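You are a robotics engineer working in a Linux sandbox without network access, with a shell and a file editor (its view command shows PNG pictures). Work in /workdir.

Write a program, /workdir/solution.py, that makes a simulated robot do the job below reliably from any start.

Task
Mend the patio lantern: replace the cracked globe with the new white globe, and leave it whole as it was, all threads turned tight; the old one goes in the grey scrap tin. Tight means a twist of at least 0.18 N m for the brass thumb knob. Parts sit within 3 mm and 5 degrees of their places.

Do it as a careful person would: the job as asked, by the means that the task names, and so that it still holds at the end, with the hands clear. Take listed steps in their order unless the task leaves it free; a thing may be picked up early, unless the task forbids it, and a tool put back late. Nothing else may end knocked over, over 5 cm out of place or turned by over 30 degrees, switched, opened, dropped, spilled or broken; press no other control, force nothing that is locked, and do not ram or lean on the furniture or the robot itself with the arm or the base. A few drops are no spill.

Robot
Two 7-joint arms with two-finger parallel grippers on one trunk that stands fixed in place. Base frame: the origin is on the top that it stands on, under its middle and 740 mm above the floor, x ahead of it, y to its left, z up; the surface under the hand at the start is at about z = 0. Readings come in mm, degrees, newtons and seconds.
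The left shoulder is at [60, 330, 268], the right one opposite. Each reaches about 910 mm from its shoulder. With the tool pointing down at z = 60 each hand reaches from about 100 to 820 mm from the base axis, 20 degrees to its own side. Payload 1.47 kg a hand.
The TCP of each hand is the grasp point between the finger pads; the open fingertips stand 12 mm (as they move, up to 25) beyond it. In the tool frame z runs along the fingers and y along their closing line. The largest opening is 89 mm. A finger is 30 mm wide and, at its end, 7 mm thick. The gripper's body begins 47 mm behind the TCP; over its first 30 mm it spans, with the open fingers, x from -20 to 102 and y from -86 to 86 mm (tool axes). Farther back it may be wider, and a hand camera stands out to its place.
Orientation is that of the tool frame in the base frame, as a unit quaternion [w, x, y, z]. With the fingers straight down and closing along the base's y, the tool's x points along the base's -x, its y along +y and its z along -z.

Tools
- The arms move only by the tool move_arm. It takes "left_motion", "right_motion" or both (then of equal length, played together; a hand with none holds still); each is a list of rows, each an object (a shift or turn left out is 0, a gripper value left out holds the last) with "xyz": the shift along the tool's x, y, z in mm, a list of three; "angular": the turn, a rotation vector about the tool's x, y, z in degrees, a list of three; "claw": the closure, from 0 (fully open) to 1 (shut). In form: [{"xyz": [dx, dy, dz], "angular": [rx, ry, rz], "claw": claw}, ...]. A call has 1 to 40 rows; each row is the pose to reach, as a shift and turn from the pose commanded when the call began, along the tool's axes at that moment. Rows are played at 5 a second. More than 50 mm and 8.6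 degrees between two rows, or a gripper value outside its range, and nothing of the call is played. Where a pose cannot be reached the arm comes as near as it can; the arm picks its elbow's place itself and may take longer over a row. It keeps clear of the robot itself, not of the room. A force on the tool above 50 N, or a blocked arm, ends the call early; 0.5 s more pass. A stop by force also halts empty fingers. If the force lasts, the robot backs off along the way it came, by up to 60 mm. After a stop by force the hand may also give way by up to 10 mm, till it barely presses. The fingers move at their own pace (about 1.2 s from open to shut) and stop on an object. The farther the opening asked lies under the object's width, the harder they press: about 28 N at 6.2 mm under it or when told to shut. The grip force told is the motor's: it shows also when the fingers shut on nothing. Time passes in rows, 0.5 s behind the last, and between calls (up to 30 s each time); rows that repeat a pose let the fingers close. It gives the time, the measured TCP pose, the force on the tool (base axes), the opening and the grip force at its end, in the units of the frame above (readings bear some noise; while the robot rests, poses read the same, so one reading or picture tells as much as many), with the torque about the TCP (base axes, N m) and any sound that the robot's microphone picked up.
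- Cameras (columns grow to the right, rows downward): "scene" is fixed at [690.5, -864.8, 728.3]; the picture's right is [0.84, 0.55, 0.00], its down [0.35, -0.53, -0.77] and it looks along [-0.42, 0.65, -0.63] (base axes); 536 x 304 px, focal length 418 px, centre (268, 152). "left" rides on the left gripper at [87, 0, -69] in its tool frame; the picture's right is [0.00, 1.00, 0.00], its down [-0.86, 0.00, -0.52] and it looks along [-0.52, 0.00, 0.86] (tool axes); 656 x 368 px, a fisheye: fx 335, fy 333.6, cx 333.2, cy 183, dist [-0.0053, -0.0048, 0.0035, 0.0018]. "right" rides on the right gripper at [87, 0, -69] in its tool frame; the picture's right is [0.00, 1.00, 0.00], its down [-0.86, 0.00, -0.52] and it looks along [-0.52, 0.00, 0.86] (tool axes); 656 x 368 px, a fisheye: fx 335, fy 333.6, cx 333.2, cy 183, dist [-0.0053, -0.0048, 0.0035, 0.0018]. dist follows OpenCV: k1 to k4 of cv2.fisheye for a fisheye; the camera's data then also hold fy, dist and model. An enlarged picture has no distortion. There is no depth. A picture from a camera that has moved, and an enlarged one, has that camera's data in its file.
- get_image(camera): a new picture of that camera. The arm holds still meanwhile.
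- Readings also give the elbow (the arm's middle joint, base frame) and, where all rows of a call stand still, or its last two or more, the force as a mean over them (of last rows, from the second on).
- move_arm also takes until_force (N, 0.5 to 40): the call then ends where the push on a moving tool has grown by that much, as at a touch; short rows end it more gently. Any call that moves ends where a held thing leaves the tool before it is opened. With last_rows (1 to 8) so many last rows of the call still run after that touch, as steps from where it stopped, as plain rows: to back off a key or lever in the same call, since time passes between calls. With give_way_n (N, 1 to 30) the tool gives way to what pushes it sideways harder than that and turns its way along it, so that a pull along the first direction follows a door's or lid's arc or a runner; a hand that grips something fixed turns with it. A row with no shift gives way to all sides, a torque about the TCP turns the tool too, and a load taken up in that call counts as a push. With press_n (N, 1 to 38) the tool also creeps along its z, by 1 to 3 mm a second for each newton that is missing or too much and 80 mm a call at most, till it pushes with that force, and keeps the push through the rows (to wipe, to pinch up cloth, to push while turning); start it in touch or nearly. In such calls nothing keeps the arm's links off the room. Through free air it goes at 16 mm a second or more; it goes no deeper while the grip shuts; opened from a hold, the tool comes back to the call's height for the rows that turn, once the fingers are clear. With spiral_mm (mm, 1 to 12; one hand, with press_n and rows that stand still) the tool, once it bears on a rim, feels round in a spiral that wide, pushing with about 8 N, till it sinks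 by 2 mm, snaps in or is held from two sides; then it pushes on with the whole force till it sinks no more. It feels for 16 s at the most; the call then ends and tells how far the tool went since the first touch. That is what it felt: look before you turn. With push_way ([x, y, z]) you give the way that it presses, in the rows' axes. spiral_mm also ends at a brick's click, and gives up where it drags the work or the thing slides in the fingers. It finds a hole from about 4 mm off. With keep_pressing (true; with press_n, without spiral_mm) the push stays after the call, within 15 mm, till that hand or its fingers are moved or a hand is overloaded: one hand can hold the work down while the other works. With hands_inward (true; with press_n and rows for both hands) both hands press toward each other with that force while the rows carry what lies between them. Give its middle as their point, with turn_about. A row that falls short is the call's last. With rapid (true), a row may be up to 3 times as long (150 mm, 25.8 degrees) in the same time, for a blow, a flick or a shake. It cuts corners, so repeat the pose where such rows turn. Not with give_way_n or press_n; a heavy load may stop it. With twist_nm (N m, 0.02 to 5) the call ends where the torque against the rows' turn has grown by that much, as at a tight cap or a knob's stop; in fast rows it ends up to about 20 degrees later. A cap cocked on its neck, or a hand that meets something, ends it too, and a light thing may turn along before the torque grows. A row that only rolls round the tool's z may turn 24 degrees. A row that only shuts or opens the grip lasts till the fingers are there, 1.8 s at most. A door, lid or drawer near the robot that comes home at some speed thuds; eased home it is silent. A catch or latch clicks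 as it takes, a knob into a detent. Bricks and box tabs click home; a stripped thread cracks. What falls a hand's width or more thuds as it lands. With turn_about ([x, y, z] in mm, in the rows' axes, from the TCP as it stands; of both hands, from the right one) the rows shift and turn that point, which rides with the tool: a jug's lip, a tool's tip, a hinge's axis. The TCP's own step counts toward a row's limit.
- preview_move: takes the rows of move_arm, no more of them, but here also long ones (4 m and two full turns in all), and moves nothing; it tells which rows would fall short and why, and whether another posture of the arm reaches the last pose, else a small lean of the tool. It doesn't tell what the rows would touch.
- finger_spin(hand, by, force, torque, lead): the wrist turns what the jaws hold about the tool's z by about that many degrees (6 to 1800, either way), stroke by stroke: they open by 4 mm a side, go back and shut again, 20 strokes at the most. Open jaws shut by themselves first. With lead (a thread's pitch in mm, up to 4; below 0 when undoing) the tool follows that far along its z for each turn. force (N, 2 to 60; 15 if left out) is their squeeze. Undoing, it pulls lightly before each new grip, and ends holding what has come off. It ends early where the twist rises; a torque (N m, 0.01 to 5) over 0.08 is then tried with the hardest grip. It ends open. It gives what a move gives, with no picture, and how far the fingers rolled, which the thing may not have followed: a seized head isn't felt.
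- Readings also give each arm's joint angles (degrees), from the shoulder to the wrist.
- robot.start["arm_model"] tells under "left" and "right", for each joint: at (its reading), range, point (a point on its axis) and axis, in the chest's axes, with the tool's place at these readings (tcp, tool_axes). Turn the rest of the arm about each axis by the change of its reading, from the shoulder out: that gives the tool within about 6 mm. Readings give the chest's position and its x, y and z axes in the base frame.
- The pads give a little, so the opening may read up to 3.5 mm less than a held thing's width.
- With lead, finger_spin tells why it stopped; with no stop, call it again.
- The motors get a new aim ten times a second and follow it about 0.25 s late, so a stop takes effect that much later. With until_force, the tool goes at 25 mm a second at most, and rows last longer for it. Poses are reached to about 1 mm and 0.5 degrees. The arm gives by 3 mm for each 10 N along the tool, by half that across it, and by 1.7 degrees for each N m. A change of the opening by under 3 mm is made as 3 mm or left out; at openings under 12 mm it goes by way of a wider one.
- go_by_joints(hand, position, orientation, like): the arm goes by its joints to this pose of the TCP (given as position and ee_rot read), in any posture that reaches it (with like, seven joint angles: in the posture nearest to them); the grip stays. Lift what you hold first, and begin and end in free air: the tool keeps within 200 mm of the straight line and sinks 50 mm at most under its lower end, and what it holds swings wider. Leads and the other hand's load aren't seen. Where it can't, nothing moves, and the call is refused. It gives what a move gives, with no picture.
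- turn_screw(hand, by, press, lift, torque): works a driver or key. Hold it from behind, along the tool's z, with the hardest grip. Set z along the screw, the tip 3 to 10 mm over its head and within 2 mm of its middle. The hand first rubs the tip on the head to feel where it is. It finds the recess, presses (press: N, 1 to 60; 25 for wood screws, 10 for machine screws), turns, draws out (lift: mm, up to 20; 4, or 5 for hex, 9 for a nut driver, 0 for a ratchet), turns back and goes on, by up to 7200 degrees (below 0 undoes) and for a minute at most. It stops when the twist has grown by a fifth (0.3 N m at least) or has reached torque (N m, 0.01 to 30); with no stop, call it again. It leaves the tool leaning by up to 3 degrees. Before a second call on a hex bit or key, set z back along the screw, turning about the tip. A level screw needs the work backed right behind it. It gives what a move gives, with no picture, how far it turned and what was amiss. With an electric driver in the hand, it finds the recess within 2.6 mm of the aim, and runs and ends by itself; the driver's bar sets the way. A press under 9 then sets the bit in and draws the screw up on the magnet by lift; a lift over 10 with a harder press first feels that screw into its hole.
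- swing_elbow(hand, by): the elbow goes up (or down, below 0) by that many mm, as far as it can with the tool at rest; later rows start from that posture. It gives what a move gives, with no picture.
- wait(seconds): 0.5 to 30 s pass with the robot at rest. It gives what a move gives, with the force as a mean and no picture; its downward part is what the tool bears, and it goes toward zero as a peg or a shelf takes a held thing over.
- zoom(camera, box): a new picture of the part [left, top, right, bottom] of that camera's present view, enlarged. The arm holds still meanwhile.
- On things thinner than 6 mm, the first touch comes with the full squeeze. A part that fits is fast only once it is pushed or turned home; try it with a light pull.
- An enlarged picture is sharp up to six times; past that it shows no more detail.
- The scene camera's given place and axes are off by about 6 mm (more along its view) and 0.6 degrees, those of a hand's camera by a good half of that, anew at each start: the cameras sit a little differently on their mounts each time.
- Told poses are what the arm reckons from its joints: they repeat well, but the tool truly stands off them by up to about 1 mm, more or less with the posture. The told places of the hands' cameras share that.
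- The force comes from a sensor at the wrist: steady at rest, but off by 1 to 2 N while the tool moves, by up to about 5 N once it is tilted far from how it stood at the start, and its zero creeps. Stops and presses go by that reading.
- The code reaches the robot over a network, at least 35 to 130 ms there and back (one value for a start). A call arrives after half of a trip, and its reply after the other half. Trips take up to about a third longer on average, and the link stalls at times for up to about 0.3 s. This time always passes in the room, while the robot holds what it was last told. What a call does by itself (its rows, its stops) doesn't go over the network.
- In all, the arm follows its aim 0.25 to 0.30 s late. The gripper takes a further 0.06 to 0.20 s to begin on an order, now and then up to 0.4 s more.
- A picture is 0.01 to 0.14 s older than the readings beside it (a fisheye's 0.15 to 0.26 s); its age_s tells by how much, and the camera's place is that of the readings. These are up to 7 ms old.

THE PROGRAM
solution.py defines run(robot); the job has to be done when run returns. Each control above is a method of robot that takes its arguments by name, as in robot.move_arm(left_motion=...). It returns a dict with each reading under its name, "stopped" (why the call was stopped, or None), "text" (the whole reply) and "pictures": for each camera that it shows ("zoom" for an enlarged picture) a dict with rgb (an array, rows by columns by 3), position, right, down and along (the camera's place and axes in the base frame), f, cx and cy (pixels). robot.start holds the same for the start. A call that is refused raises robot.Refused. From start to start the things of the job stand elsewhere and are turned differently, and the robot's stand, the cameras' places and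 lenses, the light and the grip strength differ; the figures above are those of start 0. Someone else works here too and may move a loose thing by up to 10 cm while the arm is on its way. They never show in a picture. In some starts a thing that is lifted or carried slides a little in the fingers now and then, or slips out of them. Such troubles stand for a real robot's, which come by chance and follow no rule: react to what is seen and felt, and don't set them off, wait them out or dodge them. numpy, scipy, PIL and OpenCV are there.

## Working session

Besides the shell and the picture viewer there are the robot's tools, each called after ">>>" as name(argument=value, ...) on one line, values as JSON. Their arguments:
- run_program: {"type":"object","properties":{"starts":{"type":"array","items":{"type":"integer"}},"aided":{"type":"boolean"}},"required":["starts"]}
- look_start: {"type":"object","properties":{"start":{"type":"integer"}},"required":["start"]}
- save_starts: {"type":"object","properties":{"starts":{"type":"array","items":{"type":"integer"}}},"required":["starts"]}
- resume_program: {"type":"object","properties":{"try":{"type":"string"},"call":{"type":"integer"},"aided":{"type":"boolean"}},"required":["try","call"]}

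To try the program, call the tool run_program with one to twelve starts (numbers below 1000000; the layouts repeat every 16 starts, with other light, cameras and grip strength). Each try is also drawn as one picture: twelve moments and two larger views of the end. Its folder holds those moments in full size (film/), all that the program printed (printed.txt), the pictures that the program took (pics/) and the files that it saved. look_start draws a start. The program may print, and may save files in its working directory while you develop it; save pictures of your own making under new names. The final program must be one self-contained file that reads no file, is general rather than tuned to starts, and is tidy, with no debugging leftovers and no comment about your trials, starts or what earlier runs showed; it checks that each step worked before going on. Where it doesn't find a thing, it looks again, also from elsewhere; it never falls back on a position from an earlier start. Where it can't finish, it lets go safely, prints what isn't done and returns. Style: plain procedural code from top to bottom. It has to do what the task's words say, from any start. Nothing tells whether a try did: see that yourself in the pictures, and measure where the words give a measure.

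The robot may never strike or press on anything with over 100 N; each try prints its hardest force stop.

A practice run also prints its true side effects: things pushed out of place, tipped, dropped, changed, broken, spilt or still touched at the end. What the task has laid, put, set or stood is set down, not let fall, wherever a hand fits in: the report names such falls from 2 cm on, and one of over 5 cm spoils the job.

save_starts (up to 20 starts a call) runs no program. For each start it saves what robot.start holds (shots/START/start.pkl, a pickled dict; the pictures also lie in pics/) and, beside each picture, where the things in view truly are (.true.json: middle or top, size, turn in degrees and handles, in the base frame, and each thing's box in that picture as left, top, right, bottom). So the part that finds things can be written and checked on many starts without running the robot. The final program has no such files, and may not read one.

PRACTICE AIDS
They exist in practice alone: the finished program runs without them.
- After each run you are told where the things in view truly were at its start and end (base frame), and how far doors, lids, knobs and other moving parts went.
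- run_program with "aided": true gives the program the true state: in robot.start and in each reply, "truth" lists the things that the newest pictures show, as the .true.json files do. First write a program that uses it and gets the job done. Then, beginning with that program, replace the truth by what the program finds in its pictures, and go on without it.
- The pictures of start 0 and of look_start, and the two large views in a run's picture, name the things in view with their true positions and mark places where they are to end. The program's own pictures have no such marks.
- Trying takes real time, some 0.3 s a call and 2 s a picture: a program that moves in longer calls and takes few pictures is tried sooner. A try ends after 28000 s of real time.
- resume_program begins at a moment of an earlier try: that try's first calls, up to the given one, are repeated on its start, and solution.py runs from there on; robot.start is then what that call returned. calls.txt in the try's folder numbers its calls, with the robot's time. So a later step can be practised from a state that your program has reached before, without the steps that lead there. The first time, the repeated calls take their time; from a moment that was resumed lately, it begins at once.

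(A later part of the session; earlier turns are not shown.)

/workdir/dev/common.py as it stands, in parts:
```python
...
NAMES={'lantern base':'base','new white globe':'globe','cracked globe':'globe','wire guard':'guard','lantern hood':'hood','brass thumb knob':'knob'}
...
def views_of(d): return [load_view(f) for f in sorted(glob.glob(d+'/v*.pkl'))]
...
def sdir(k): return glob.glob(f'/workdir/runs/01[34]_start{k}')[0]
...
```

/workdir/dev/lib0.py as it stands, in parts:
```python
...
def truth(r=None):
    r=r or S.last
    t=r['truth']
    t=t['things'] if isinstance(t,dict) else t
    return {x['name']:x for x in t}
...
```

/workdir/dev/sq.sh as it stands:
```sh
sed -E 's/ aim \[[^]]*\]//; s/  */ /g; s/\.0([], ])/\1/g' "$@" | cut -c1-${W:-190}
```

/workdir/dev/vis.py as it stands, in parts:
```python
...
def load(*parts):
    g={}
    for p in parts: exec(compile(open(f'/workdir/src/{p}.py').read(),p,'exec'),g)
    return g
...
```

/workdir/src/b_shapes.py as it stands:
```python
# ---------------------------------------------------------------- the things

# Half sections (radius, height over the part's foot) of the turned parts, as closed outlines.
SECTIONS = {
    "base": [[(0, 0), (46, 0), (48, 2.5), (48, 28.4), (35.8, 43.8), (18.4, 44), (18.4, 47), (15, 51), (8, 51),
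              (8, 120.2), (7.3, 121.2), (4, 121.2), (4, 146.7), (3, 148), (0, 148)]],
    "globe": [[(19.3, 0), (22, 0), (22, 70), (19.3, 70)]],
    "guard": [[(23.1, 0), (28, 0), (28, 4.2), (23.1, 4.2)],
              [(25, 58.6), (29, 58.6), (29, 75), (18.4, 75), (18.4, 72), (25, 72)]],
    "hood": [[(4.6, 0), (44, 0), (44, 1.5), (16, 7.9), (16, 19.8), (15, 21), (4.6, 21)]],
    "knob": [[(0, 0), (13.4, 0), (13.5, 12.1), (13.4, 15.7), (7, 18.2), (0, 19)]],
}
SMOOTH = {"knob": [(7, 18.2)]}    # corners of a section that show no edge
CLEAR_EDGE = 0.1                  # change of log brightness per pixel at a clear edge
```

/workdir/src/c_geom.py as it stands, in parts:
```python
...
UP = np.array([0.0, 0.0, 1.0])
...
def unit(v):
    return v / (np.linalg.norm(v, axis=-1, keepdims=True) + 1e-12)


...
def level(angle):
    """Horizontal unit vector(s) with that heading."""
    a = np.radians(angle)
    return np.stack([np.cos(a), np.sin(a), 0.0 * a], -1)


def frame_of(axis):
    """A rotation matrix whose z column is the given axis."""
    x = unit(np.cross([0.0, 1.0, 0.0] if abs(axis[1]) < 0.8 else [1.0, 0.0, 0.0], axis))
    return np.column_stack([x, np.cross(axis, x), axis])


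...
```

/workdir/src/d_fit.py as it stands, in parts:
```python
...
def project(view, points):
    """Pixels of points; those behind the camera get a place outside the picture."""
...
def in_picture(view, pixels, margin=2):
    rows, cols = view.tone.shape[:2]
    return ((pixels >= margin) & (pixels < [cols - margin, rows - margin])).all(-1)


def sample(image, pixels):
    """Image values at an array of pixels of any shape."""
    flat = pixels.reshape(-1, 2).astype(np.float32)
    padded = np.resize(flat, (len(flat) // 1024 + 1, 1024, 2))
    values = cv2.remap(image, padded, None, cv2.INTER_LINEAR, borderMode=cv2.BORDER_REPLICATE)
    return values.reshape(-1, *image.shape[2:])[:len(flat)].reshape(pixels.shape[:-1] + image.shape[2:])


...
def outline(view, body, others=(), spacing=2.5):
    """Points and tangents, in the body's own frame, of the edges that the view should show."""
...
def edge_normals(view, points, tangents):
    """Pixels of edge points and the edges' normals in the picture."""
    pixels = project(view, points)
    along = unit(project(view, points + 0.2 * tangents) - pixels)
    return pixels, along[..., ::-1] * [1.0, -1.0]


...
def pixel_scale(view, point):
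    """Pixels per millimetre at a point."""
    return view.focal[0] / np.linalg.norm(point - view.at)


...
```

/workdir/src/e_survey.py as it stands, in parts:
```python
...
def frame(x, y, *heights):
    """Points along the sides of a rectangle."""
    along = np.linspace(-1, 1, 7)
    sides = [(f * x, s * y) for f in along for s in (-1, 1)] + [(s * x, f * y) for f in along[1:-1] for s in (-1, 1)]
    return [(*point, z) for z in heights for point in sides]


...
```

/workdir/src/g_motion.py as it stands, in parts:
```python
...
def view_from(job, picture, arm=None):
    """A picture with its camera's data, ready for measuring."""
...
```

```bash
cd /workdir && for s in 2 15; do W=220 sh dev/sq.sh runs/017_start$s/log.txt | sed 's/\. / /g; s/\.\]/]/g'; done
```

```text
arrive [0.7, 1.7, -0.1]
roll 23 [[1, 1.6, -0.2], [1.1, 1.3, -0.3]] wait [1.2, 1.9, -0.3]
roll 11 [[1.1, 1.4, -0.3], [0.9, 1.5, -0.1]] wait [1, 1.8, -0.2]
roll 6 [[1.4, 2.1, -0.3], [1.1, 2.1, -0.4]] wait [1.1, 1.7, -0.4]
by30 [[1.1, 1.9, -0.5], [1.1, 1.9, -0.6], [1.6, 1.3, 0.1], [1.5, 1.4, -0.2], [1, 2.2, -0.4], [1.5, 1.4, -0.4]]
down3 [[1.4, 1.7, 0.1], [1.6, 1.6, -0.1], [1.4, 1.6, 0], [1.5, 1.4, -0.3], [1.3, 1.4, -0.7], [1.8, 1.6, -0.5]]
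y 0.4 [[-0.5, 1.1, 0.3], [0, -0.1, -0.1], [0, 0, 0], [0, 0, 0], [0, 0, 0], [0, 0, 0]]
y 1 [[0, 0, 0], [0.3, 1.3, -0.3], [-0.1, 1, 0.2], [0.2, -1.3, -0.2], [-0.6, -1.5, 0.2], [0, 0.1, 0]]
still [[1.1, 2.2, -0.4], [1.1, 2.2, -0.4], [1.1, 2.2, -0.4], [1.1, 2.2, -0.4], [1.1, 2.2, -0.4]]
grip t76 err [0.6 1.8 0.2] lean [0.1 0.4] F [-2 0 0] T0.00 knob [ -1 -2 -20] 80 0 base [473, 282] 80.0
loose t81 err [4.9 1.2 7.1] lean [ 0.8 -0 ] F [-6 1 24] T-0.27 knob [ 3 -5 -16] 96 0 base [481, 278] 96.0
stroke t83 err [ 2.7 -5.1 2.8] lean [ 2 -0.5] F [ 3 -4 9] T-0.06 knob [ 0 8 -17] -124 3 base [479, 282] 98.0
 open t86 err [ 1.4 -4.2 0.2] lean [ 2.1 -0.8] F [ 0 -0 0] T-0.01 knob [ 7 1 -19] -123 0 base [481, 279] 97.0
 grip t89 err [ 1 -3.6 -0.7] lean [ 1.8 -0.7] F [ 4 -1 4] T0.00 knob [ 0 -0 -16] -149 3 base [478, 278] 97.0
stroke t92 err [ 6.5 -2 2.6] lean [1.5 1.1] F [ 3 -1 9] T-0.03 knob [ 0 2 -15] 28 0 base [480, 282] 102.0
 open t94 err [ 5.9 -2 0.3] lean [1.5 1 ] F [-0 -0 -0] T0.00 knob [ 1 2 -16] 28 0 base [480, 282] 102.0
 grip t98 err [ 5.8 -1.6 0 ] lean [1.3 1 ] F [ 3 -1 3] T-0.02 knob [ 0 2 -15] 28 0 base [479, 282] 102.0
stroke t100 err [ 6.8 -0.3 2.9] lean [1.1 0.3] F [-1 1 10] T-0.03 knob [ 0 0 -14] -154 0 base [480, 282] 102.0
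 open t103 err [ 6.8 -0.3 -0.1] lean [1 0.3] F [ 0 -0 -0] T0.00 knob [ 0 0 -14] -154 0 base [480, 282] 102.0
 grip t106 err [ 5.9 -1.3 -0.9] lean [ 0.8 -0 ] F [ 2 -0 4] T-0.03 knob [ 0 1 -14] -154 0 base [479, 282] 102.0
 !! 68 107.6 ['stopped in row 3 (left hand): the held thing left the tool; the commanded pose is now the measured one']
stroke t108 err [0 0 0] lean [ 0.6 -0 ] F [2 0 1] T0.00 knob [ 0 -0 -14] -132 0 base [480, 282] 102.0
 open t110 err [-0.1 0 -0.2] lean [0.3 0 ] F [ 0 -0 -0] T0.00 knob [ 0 -0 -14] -132 0 base [480, 282] 102.0
 grip t112 err [ 0.3 -0.1 0.8] lean [ 0.4 -0.1] F [ 1 -0 2] T-0.01 knob [ -0 -0 -14] -132 0 base [480, 282] 102.0
stroke t116 err [ 0.2 -1.5 2.7] lean [ 0.6 -0.2] F [ 1 -3 9] T-0.03 knob [ -0 1 -15] 48 0 base [480, 282] 102.0
 open t119 err [-0 -1.4 0 ] lean [ 0.6 -0 ] F [ 0 -0 0] T0.00 knob [ 0 1 -15] 49 0 base [480, 282] 102.0
 grip t122 err [-0.3 -0.7 -0.2] lean [ 0.5 -0.2] F [ 3 -1 2] T-0.02 knob [ -1 0 -14] 49 0 base [480, 282] 102.0
stroke t127 err [ 0.3 -1 2.9] lean [0.5 0.1] F [-0 -0 10] T-0.04 knob [ -0 1 -14] -132 0 base [480, 282] 102.0
 open t129 err [ 0.2 -1 0 ] lean [0.5 0.1] F [ 0 -0 0] T-0.01 knob [ -0 1 -14] -131 0 base [480, 282] 102.0
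 grip t133 err [-0.1 -1.5 -0.1] lean [ 0.4 -0.1] F [ 2 -2 3] T0.00 knob [ 0 1 -13] -132 0 base [480, 282] 102.0
stroke t137 err [0.4 0.1 2.5] lean [0.6 0 ] F [-1 1 8] T-0.04 knob [ -0 -0 -12] 49 0 base [480, 282] 102.0
 open t140 err [ 0.3 0.1 -0.1] lean [0.6 0 ] F [-0 -0 0] T-0.01 knob [ -0 -0 -12] 49 0 base [480, 282] 102.0
 grip t143 err [-0.2 -0.8 -0.3] lean [ 0.7 -0.1] F [ 3 -1 3] T-0.01 knob [ -1 0 -12] 49 0 base [480, 282] 102.0
end t145 err [-2.1 -0.5 -2.8] lean [ 0.5 -0.2] F [-0 -0 -0] T-0.01 knob [ 2 0 -70] 49 0 base [480, 282] 102.0
 !! 6 13.7 ['right hand out of reach, approached as far as the arm can: row 18 (row 18: the arm is stretched; short by 5 mm and 0 degrees)']
arrive [0, 0, 0]
roll 23 [[-0.3, -1, -2.1], [-0.8, -1.4, -2.5]] wait [-0.9, -1, -2.4]
roll 11 [[0.2, -0.6, -1.9], [-0.9, 0.2, -1.8]] wait [-0.9, -0.2, -2.5]
roll 6 [[0.3, -0.8, -2.7], [-0.6, -1.3, -2.6]] wait [-0.7, -0.7, -2.9]
by30 [[-0.5, -0.7, -3.1], [-1.2, -1.2, -2.8], [-0.7, -1.1, -2.3], [-0.5, -0.4, -3], [-0.1, -1, -2], [-0.9, -0.8, -3]]
down3 [[-0.6, -0.5, -2.4], [-0.9, -0.4, -1.9], [-0.3, -0.8, -1.9], [-0.4, -0.9, -2.3], [-0.8, -0.8, -2.7], [-0.3, -0.7, -2.1]]
y 0.4 [[-0.1, 0, -0.1], [0.1, 1.4, 0], [0.1, 0, 0], [0, 0, 0], [0.6, -0.8, -0.1], [-0.8, -0.7, 0]]
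y 1 [[-0.2, 1.4, -0.1], [0.4, 1.5, -0.2], [0.1, -0.1, 0.1], [0, 0.1, 0.1], [-0.2, -1.6, 0.1], [0.2, -1.7, 0.3]]
still [[-0.3, -1.2, -2.1], [-0.3, -1.2, -2.1], [-0.3, -1.2, -2.1], [-0.3, -1.2, -2.1], [-0.3, -1.2, -2.1]]
grip t76 err [-0.4 -0.4 -1.9] lean [ 0.2 -0.3] F [2 1 0] T0.00 knob [ -1 -1 -18] -124 0 base [737, -170] -124.0
loose t81 err [ 0.6 -2.5 6.8] lean [ 0.9 -0.1] F [-8 -3 22] T-0.13 knob [ 2 -2 -17] -101 0 base [740, -174] -117.0
stroke t84 err [ 2.9 -7.6 2.4] lean [0.9 0.2] F [ 5 -1 8] T-0.05 knob [ -1 4 -16] 44 0 base [739, -174] -117.0
 open t86 err [ 2.7 -7.9 0 ] lean [0.9 0.2] F [0 0 0] T0.00 knob [ 0 4 -16] 44 0 base [740, -174] -117.0
 grip t90 err [-0.1 -5.2 -4.5] lean [0.3 0.1] F [3 1 0] T0.01 knob [ 1 0 -12] 44 1 base [739, -175] -117.0
stroke t92 err [ 2.3 -5.8 1.6] lean [ 0.7 -0.1] F [2 0 5] T0.00 knob [ 1 2 -9] 44 0 base [740, -174] -117.0
 open t94 err [ 2.2 -5.8 -0.1] lean [ 0.8 -0.1] F [0 0 0] T0.00 knob [ 1 2 -9] 44 0 base [740, -174] -117.0
 grip t98 err [ 0.8 -4.6 -3.8] lean [ 0.6 -0.1] F [3 1 0] T0.00 knob [ 1 -0 -5] 44 0 base [739, -174] -117.0
stroke t100 err [ 1.8 -5.2 2 ] lean [ 0.8 -0.1] F [1 0 7] T-0.02 knob [ 1 1 -3] 44 0 base [740, -174] -117.0
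 open t102 err [ 1.7 -5.2 -0.1] lean [ 1 -0.1] F [0 0 0] T0.00 knob [ 1 1 -3] 44 0 base [740, -174] -117.0
 grip t106 err [ 1.1 -5.1 -3.5] lean [0.6 0 ] F [3 1 0] T0.00 knob [1 1 1] 44 0 base [739, -174] -117.0
stroke t110 err [ 2.7 -3.5 2.5] lean [0.9 0.3] F [0 1 8] T-0.03 knob [ 0 -0 1] 44 0 base [740, -174] -117.0
 open t113 err [ 2.5 -3.7 0 ] lean [0.7 0.3] F [0 0 0] T0.00 knob [ 0 -0 1] 44 0 base [740, -174] -117.0
 grip t117 err [ 1.7 -4.9 0 ] lean [ 0.6 -0.1] F [1 0 6] T-0.02 knob [0 1 1] 44 0 base [740, -174] -117.0
stroke t121 err [ 2 -4 2.5] lean [ 0.4 -0.2] F [0 0 8] T-0.03 knob [1 0 2] 44 0 base [740, -174] -117.0
 open t123 err [ 1.7 -4.1 -0.4] lean [ 0.3 -0.1] F [0 0 0] T0.01 knob [1 0 2] 44 0 base [740, -174] -117.0
 grip t127 err [ 1.4 -4.4 0.1] lean [0.6 0 ] F [1 0 6] T-0.02 knob [0 0 2] 44 0 base [739, -174] -117.0
stroke t131 err [ 2.4 -4.7 2.6] lean [ 0.5 -0.1] F [0 0 8] T-0.02 knob [0 1 2] 44 0 base [740, -174] -117.0
 open t133 err [ 2.1 -4.8 -0.4] lean [ 0.3 -0.2] F [ 0 -0 0] T0.01 knob [1 1 2] 44 0 base [740, -174] -117.0
 grip t137 err [ 1.8 -4.8 0.3] lean [ 0.3 -0.2] F [0 0 6] T-0.02 knob [1 1 1] 44 0 base [740, -174] -117.0
stroke t141 err [ 2.1 -4.1 2.5] lean [ 0.4 -0 ] F [ 0 -0 8] T-0.04 knob [-0 0 1] 44 0 base [739, -174] -117.0
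 open t144 err [ 1.8 -4.3 -0.2] lean [0.5 0 ] F [0 0 0] T0.00 knob [-0 0 2] 44 0 base [739, -174] -117.0
 grip t147 err [ 1.6 -4.7 0.3] lean [ 0.3 -0.1] F [-1 0 6] T0.00 knob [0 1 1] 44 0 base [739, -174] -117.0
end t150 err [ 1.4 -5 -3.6] lean [ 0.3 -0.1] F [0 0 0] T0.00 knob [ 0 1 -55] 44 0 base [739, -174] -117.0
```

```bash
cd /workdir && cat >> src/d_fit.py <<'E'


def world_edges(view, body, others):
    """Points and tangents of a body's edges in the base frame. The tin's axis is its long way."""
    shape, foot, axis = body
    if shape != "tin":
        points, tangents = outline(view, body, others, 4.0)
        return foot + points @ frame_of(axis).T, tangents @ frame_of(axis).T
    ways = [(axis * TIN[0], np.cross(UP, axis) * TIN[1]), (np.cross(UP, axis) * TIN[1], axis * TIN[0])]
    edges = [(foot + UP * TIN[2] + s * out + f * along, unit(along))
             for along, out in ways for s in (-1, 1) for f in np.linspace(-0.8, 0.8, 25)]
    return map(np.array, zip(*edges))


def edge_map(view, blur):
    """Strength and direction of the picture's edges, spread over blur pixels."""
    gx, gy = (cv2.Sobel(view.tone, -1, *order, scale=0.125) for order in ((1, 0), (0, 1)))
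    spread = cv2.GaussianBlur(np.dstack([(gx * gx - gy * gy).sum(-1), (2 * gx * gy).sum(-1)]), (0, 0), blur)
    return spread * np.float32(np.sqrt(1 + 2 * blur ** 2))


def search(views, bodies, radius, step, others=()):
    """The level shift that lays the bodies' outlines best on edges, and its score from 0 to 1."""
    span = np.arange(-radius, radius + 0.1, step)
    shifts = np.stack(np.meshgrid(span, span, [0.0]), -1).reshape(-1, 3)
    shifts = shifts[np.linalg.norm(shifts, axis=1) <= radius]
    total, seen, whole = np.zeros(len(shifts)), np.zeros(len(shifts)), 0
    for view in views:
        edges = [world_edges(view, body, [*others, *(o for o in bodies if o is not body)]) for body in bodies]
        points, tangents = map(np.vstack, zip(*edges))
        if len(points) == 0:
            continue
        nx, ny = edge_normals(view, points, tangents)[1].T
        pixels = project(view, points + shifts[:, None])
        found = sample(edge_map(view, max(0.4 * step * pixel_scale(view, points.mean(0)), 0.6)), pixels)
        across = np.sqrt(np.maximum(found[..., 0] * (nx * nx - ny * ny) + found[..., 1] * 2 * nx * ny, 0.0))
        inside = in_picture(view, pixels, 6)
        total += (np.tanh(across / CLEAR_EDGE) * inside).sum(1)
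        seen += inside.sum(1)
        whole += len(points)
    score = total / np.maximum(seen, 0.6 * whole + 1)
    return shifts[score.argmax()], float(score.max())


def shifted(bodies, shift):
    return [(shape, foot + shift, axis) for shape, foot, axis in bodies]
E
cat >> src/b_shapes.py <<'E'
TIN = (70.0, 55.0, 30.0)          # half length, half width and height
TIN_FLOOR = 4.0
POST_TOP = 148.0

# For each part: its shape and the height of its foot on the lantern.
PARTS = {"base": ("base", 0.0), "old globe": ("globe", 44.0), "new globe": ("globe", 44.0),
         "guard": ("guard", 44.0), "hood": ("hood", 121.0), "knob": ("knob", 141.6)}
# For each shape: the width and height of the grip, how far beyond the TCP it lies, and the tool's usable tilts.
GRIPS = {"globe": (44.0, 60.0, 16.0, (0, 10, 20, 30, 40, 50)), "guard": (58.0, 67.0, 15.0, (0, 10, 20)),
         "hood": (32.0, 16.0, 19.0, (0,)), "knob": (27.0, 12.0, 16.5, (0,))}
E
cat > dev/t6.py <<'E'
exec(open('/workdir/dev/common.py').read())
def old(f,m=np.zeros(6)):
    z=pickle.load(open(f,'rb')); job=SimpleNamespace(now={'right_position':z['tcp'],'right_ee_rot':z['q'],'right_opening':z['opening']})
    v=view_from(job,z,SimpleNamespace(hand='right',mount=m)); v.truth=z['truth']; return v
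def B(v,n): t=v.truth[n]; return (NAMES[n],np.array([*t['centre'][:2],t['foot_top_z'][0]],float),UP)
for s in (0,16,32):
    for f in sorted(glob.glob(f'/workdir/runs/012_start{s}/*.pkl')):
        k=os.path.basename(f)[3:-4]
        if k.startswith(('over','call')) or k=='s' or f.endswith('calls.pkl'): continue
        v=old(f); names={'calib':['lantern base','wire guard','lantern hood','brass thumb knob'],'hover_hoodl':['lantern hood'],'hover_guardw':['wire guard'],'hover_globec':['cracked globe'],'hover_globen':['new white globe'],'hover_knobb':['brass thumb knob']}[k]
        b=[B(v,n) for n in names]; t=time.time(); d,sc=search([v],shifted(b,np.array([6.,-7,0])),16,1.5); t=time.time()-t
        far=max(search([v],shifted(b,level(a)*34.),16,1.5)[1] for a in (0.,90.,180.,270.))
        print(s,k,d+[6,-7,0],'%.2f far %.2f t%.2f'%(sc,far,t),end=' | ')
    print()
for k in (0,2,12):
    V=views_of(sdir(k)); T=V[0].truth['lantern scrap']
    for v in V[:6]:
        b=('tin',np.array(T['top'])*[1,1,0],level(float(T['yaw']))); d,sc=search([v],[b],120,3.); print(d[:2],'%.2f'%sc,end=' | ')
    print()
E
python3 dev/t6.py | sed 's/  */ /g'
```

```text
0 calib [-1. 2.5 0. ] 0.94 far 0.27 t0.09 | 0 calib [-4. 1. 0.] 0.94 far 0.27 t0.08 | 0 calib [-2.5 -2. 0. ] 0.93 far 0.31 t0.08 | 0 hover_hoodl [-4. 1. 0.] 0.89 far 0.33 t0.04 | 0 hover_guardw [-4. 1. 0.] 0.87 far 0.47 t0.04 | 0 hover_globec [-4. 1. 0.] 0.94 far 0.44 t0.03 | 0 hover_globen [-2.5 -0.5 0. ] 0.99 far 0.57 t0.03 | 0 hover_guardw [-2.5 -2. 0. ] 0.94 far 0.29 t0.04 | 0 hover_hoodl [-4. 1. 0.] 0.95 far 0.28 t0.03 | 0 hover_knobb [-4. -0.5 0. ] 0.93 far 0.31 t0.03 | 
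16 calib [0.5 1. 0. ] 0.92 far 0.25 t0.09 | 16 calib [-1. -0.5 0. ] 0.92 far 0.25 t0.08 | 16 calib [-1. -0.5 0. ] 0.92 far 0.31 t0.08 | 16 hover_hoodl [-1. 1. 0.] 0.88 far 0.32 t0.03 | 16 hover_guardw [-1. 1. 0.] 0.86 far 0.48 t0.04 | 16 hover_globec [-1. -0.5 0. ] 0.93 far 0.43 t0.03 | 16 hover_globen [ 3.5 -14. 0. ] 0.11 far 0.24 t0.03 | 
32 calib [0.5 1. 0. ] 0.89 far 0.26 t0.08 | 32 calib [-1. 1. 0.] 0.92 far 0.27 t0.08 | 32 calib [-2.5 -0.5 0. ] 0.90 far 0.31 t0.08 | 32 hover_hoodl [-1. 2.5 0. ] 0.87 far 0.35 t0.04 | 32 hover_guardw [-2.5 2.5 0. ] 0.86 far 0.48 t0.04 | 32 hover_globec [-2.5 2.5 0. ] 0.91 far 0.46 t0.03 | 32 hover_globen [0.5 4. 0. ] 0.26 far 0.13 t0.03 | 
[3. 0.] 0.97 | [36. -6.] 0.44 | [15. 18.] 0.63 | [0. 0.] 1.00 | [-24. 117.] 0.50 | [ 6. -9.] 0.68 | 
[ 0. -120.] 0.00 | [ 9. -3.] 0.97 | [12. 3.] 0.94 | [ 0. -120.] 0.00 | [-6. -3.] 0.99 | [-15. -6.] 0.99 | 
[3. 0.] 0.98 | [ 0. -6.] 0.99 | [12. -3.] 0.94 | [12. -3.] 1.00 | [9. 3.] 0.99 | [12. 6.] 0.98 | 
```

```bash
cd /workdir; ls; wc -l src/*.py dev/*.py; cat src/a_head.py src/b_shapes.py src/c_geom.py
```

```text
dev
pics
runs
shots
solution.py
src
start0
   11 src/a_head.py
   24 src/b_shapes.py
   53 src/c_geom.py
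  220 src/d_fit.py
   87 src/e_survey.py
   62 src/f_kin.py
  145 src/g_motion.py
   29 dev/c1.py
   13 dev/c2.py
   20 dev/c3.py
    9 dev/calls.py
   19 dev/common.py
   16 dev/ik1.py
   82 dev/lib0.py
   24 dev/room.py
   14 dev/s1.py
   23 dev/t1.py
   28 dev/t2.py
   42 dev/t3.py
   14 dev/t4.py
   16 dev/t5.py
   19 dev/t6.py
    6 dev/vis.py
   37 dev/wrap.py
   42 dev/x_free.py
   13 dev/x_survey.py
   71 dev/x_thread.py
 1139 total
"""Mend the patio lantern: unscrew the knob, lay hood and guard aside, put the cracked
globe in the scrap tin, stack the white globe, guard and hood again and tighten the knob.

Lengths are in mm, angles in degrees, forces in N, all in the robot's base frame.
"""
from types import SimpleNamespace

import cv2
import numpy as np
from scipy.spatial.transform import Rotation

# ---------------------------------------------------------------- the things

# Half sections (radius, height over the part's foot) of the turned parts, as closed outlines.
SECTIONS = {
    "base": [[(0, 0), (46, 0), (48, 2.5), (48, 28.4), (35.8, 43.8), (18.4, 44), (18.4, 47), (15, 51), (8, 51),
              (8, 120.2), (7.3, 121.2), (4, 121.2), (4, 146.7), (3, 148), (0, 148)]],
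    "globe": [[(19.3, 0), (22, 0), (22, 70), (19.3, 70)]],
    "guard": [[(23.1, 0), (28, 0), (28, 4.2), (23.1, 4.2)],
              [(25, 58.6), (29, 58.6), (29, 75), (18.4, 75), (18.4, 72), (25, 72)]],
    "hood": [[(4.6, 0), (44, 0), (44, 1.5), (16, 7.9), (16, 19.8), (15, 21), (4.6, 21)]],
    "knob": [[(0, 0), (13.4, 0), (13.5, 12.1), (13.4, 15.7), (7, 18.2), (0, 19)]],
}
SMOOTH = {"knob": [(7, 18.2)]}    # corners of a section that show no edge
CLEAR_EDGE = 0.1                  # change of log brightness per pixel at a clear edge
TIN = (70.0, 55.0, 30.0)          # half length, half width and height
TIN_FLOOR = 4.0
POST_TOP = 148.0

# For each part: its shape and the height of its foot on the lantern.
PARTS = {"base": ("base", 0.0), "old globe": ("globe", 44.0), "new globe": ("globe", 44.0),
         "guard": ("guard", 44.0), "hood": ("hood", 121.0), "knob": ("knob", 141.6)}
# For each shape: the width and height of the grip, how far beyond the TCP it lies, and the tool's usable tilts.
GRIPS = {"globe": (44.0, 60.0, 16.0, (0, 10, 20, 30, 40, 50)), "guard": (58.0, 67.0, 15.0, (0, 10, 20)),
         "hood": (32.0, 16.0, 19.0, (0,)), "knob": (27.0, 12.0, 16.5, (0,))}

# ---------------------------------------------------------------- geometry

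UP = np.array([0.0, 0.0, 1.0])


def turn(vector):
    """Rotation matrix of a rotation vector in degrees."""
    return Rotation.from_rotvec(np.asarray(vector, float), degrees=True).as_matrix()


def from_quat(q):
    return Rotation.from_quat([q[1], q[2], q[3], q[0]]).as_matrix()


def to_quat(rot):
    x, y, z, w = Rotation.from_matrix(rot).as_quat()
    return [float(w), float(x), float(y), float(z)]


def unit(v):
    return v / (np.linalg.norm(v, axis=-1, keepdims=True) + 1e-12)


def wrap(angle):
    return (angle + 180.0) % 360.0 - 180.0


def heading(v):
    return np.degrees(np.arctan2(v[..., 1], v[..., 0]))


def level(angle):
    """Horizontal unit vector(s) with that heading."""
    a = np.radians(angle)
    return np.stack([np.cos(a), np.sin(a), 0.0 * a], -1)


def frame_of(axis):
    """A rotation matrix whose z column is the given axis."""
    x = unit(np.cross([0.0, 1.0, 0.0] if abs(axis[1]) < 0.8 else [1.0, 0.0, 0.0], axis))
    return np.column_stack([x, np.cross(axis, x), axis])


def tip_reach(opening):
    """How far the fingertips stand beyond the TCP."""
    return float(np.interp(opening, [0, 13, 27, 45, 58, 71, 89], [24.1, 24.9, 24.8, 23.3, 21.4, 18.2, 12]))


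def tool_down(yaw, tilt=0.0):
    """Tool pointing down with its camera toward the heading yaw; tilt swings the fingers that way."""
    out = level(yaw)
    return np.column_stack([out, np.cross(-UP, out), -UP]) @ turn([0.0, tilt, 0.0])
```

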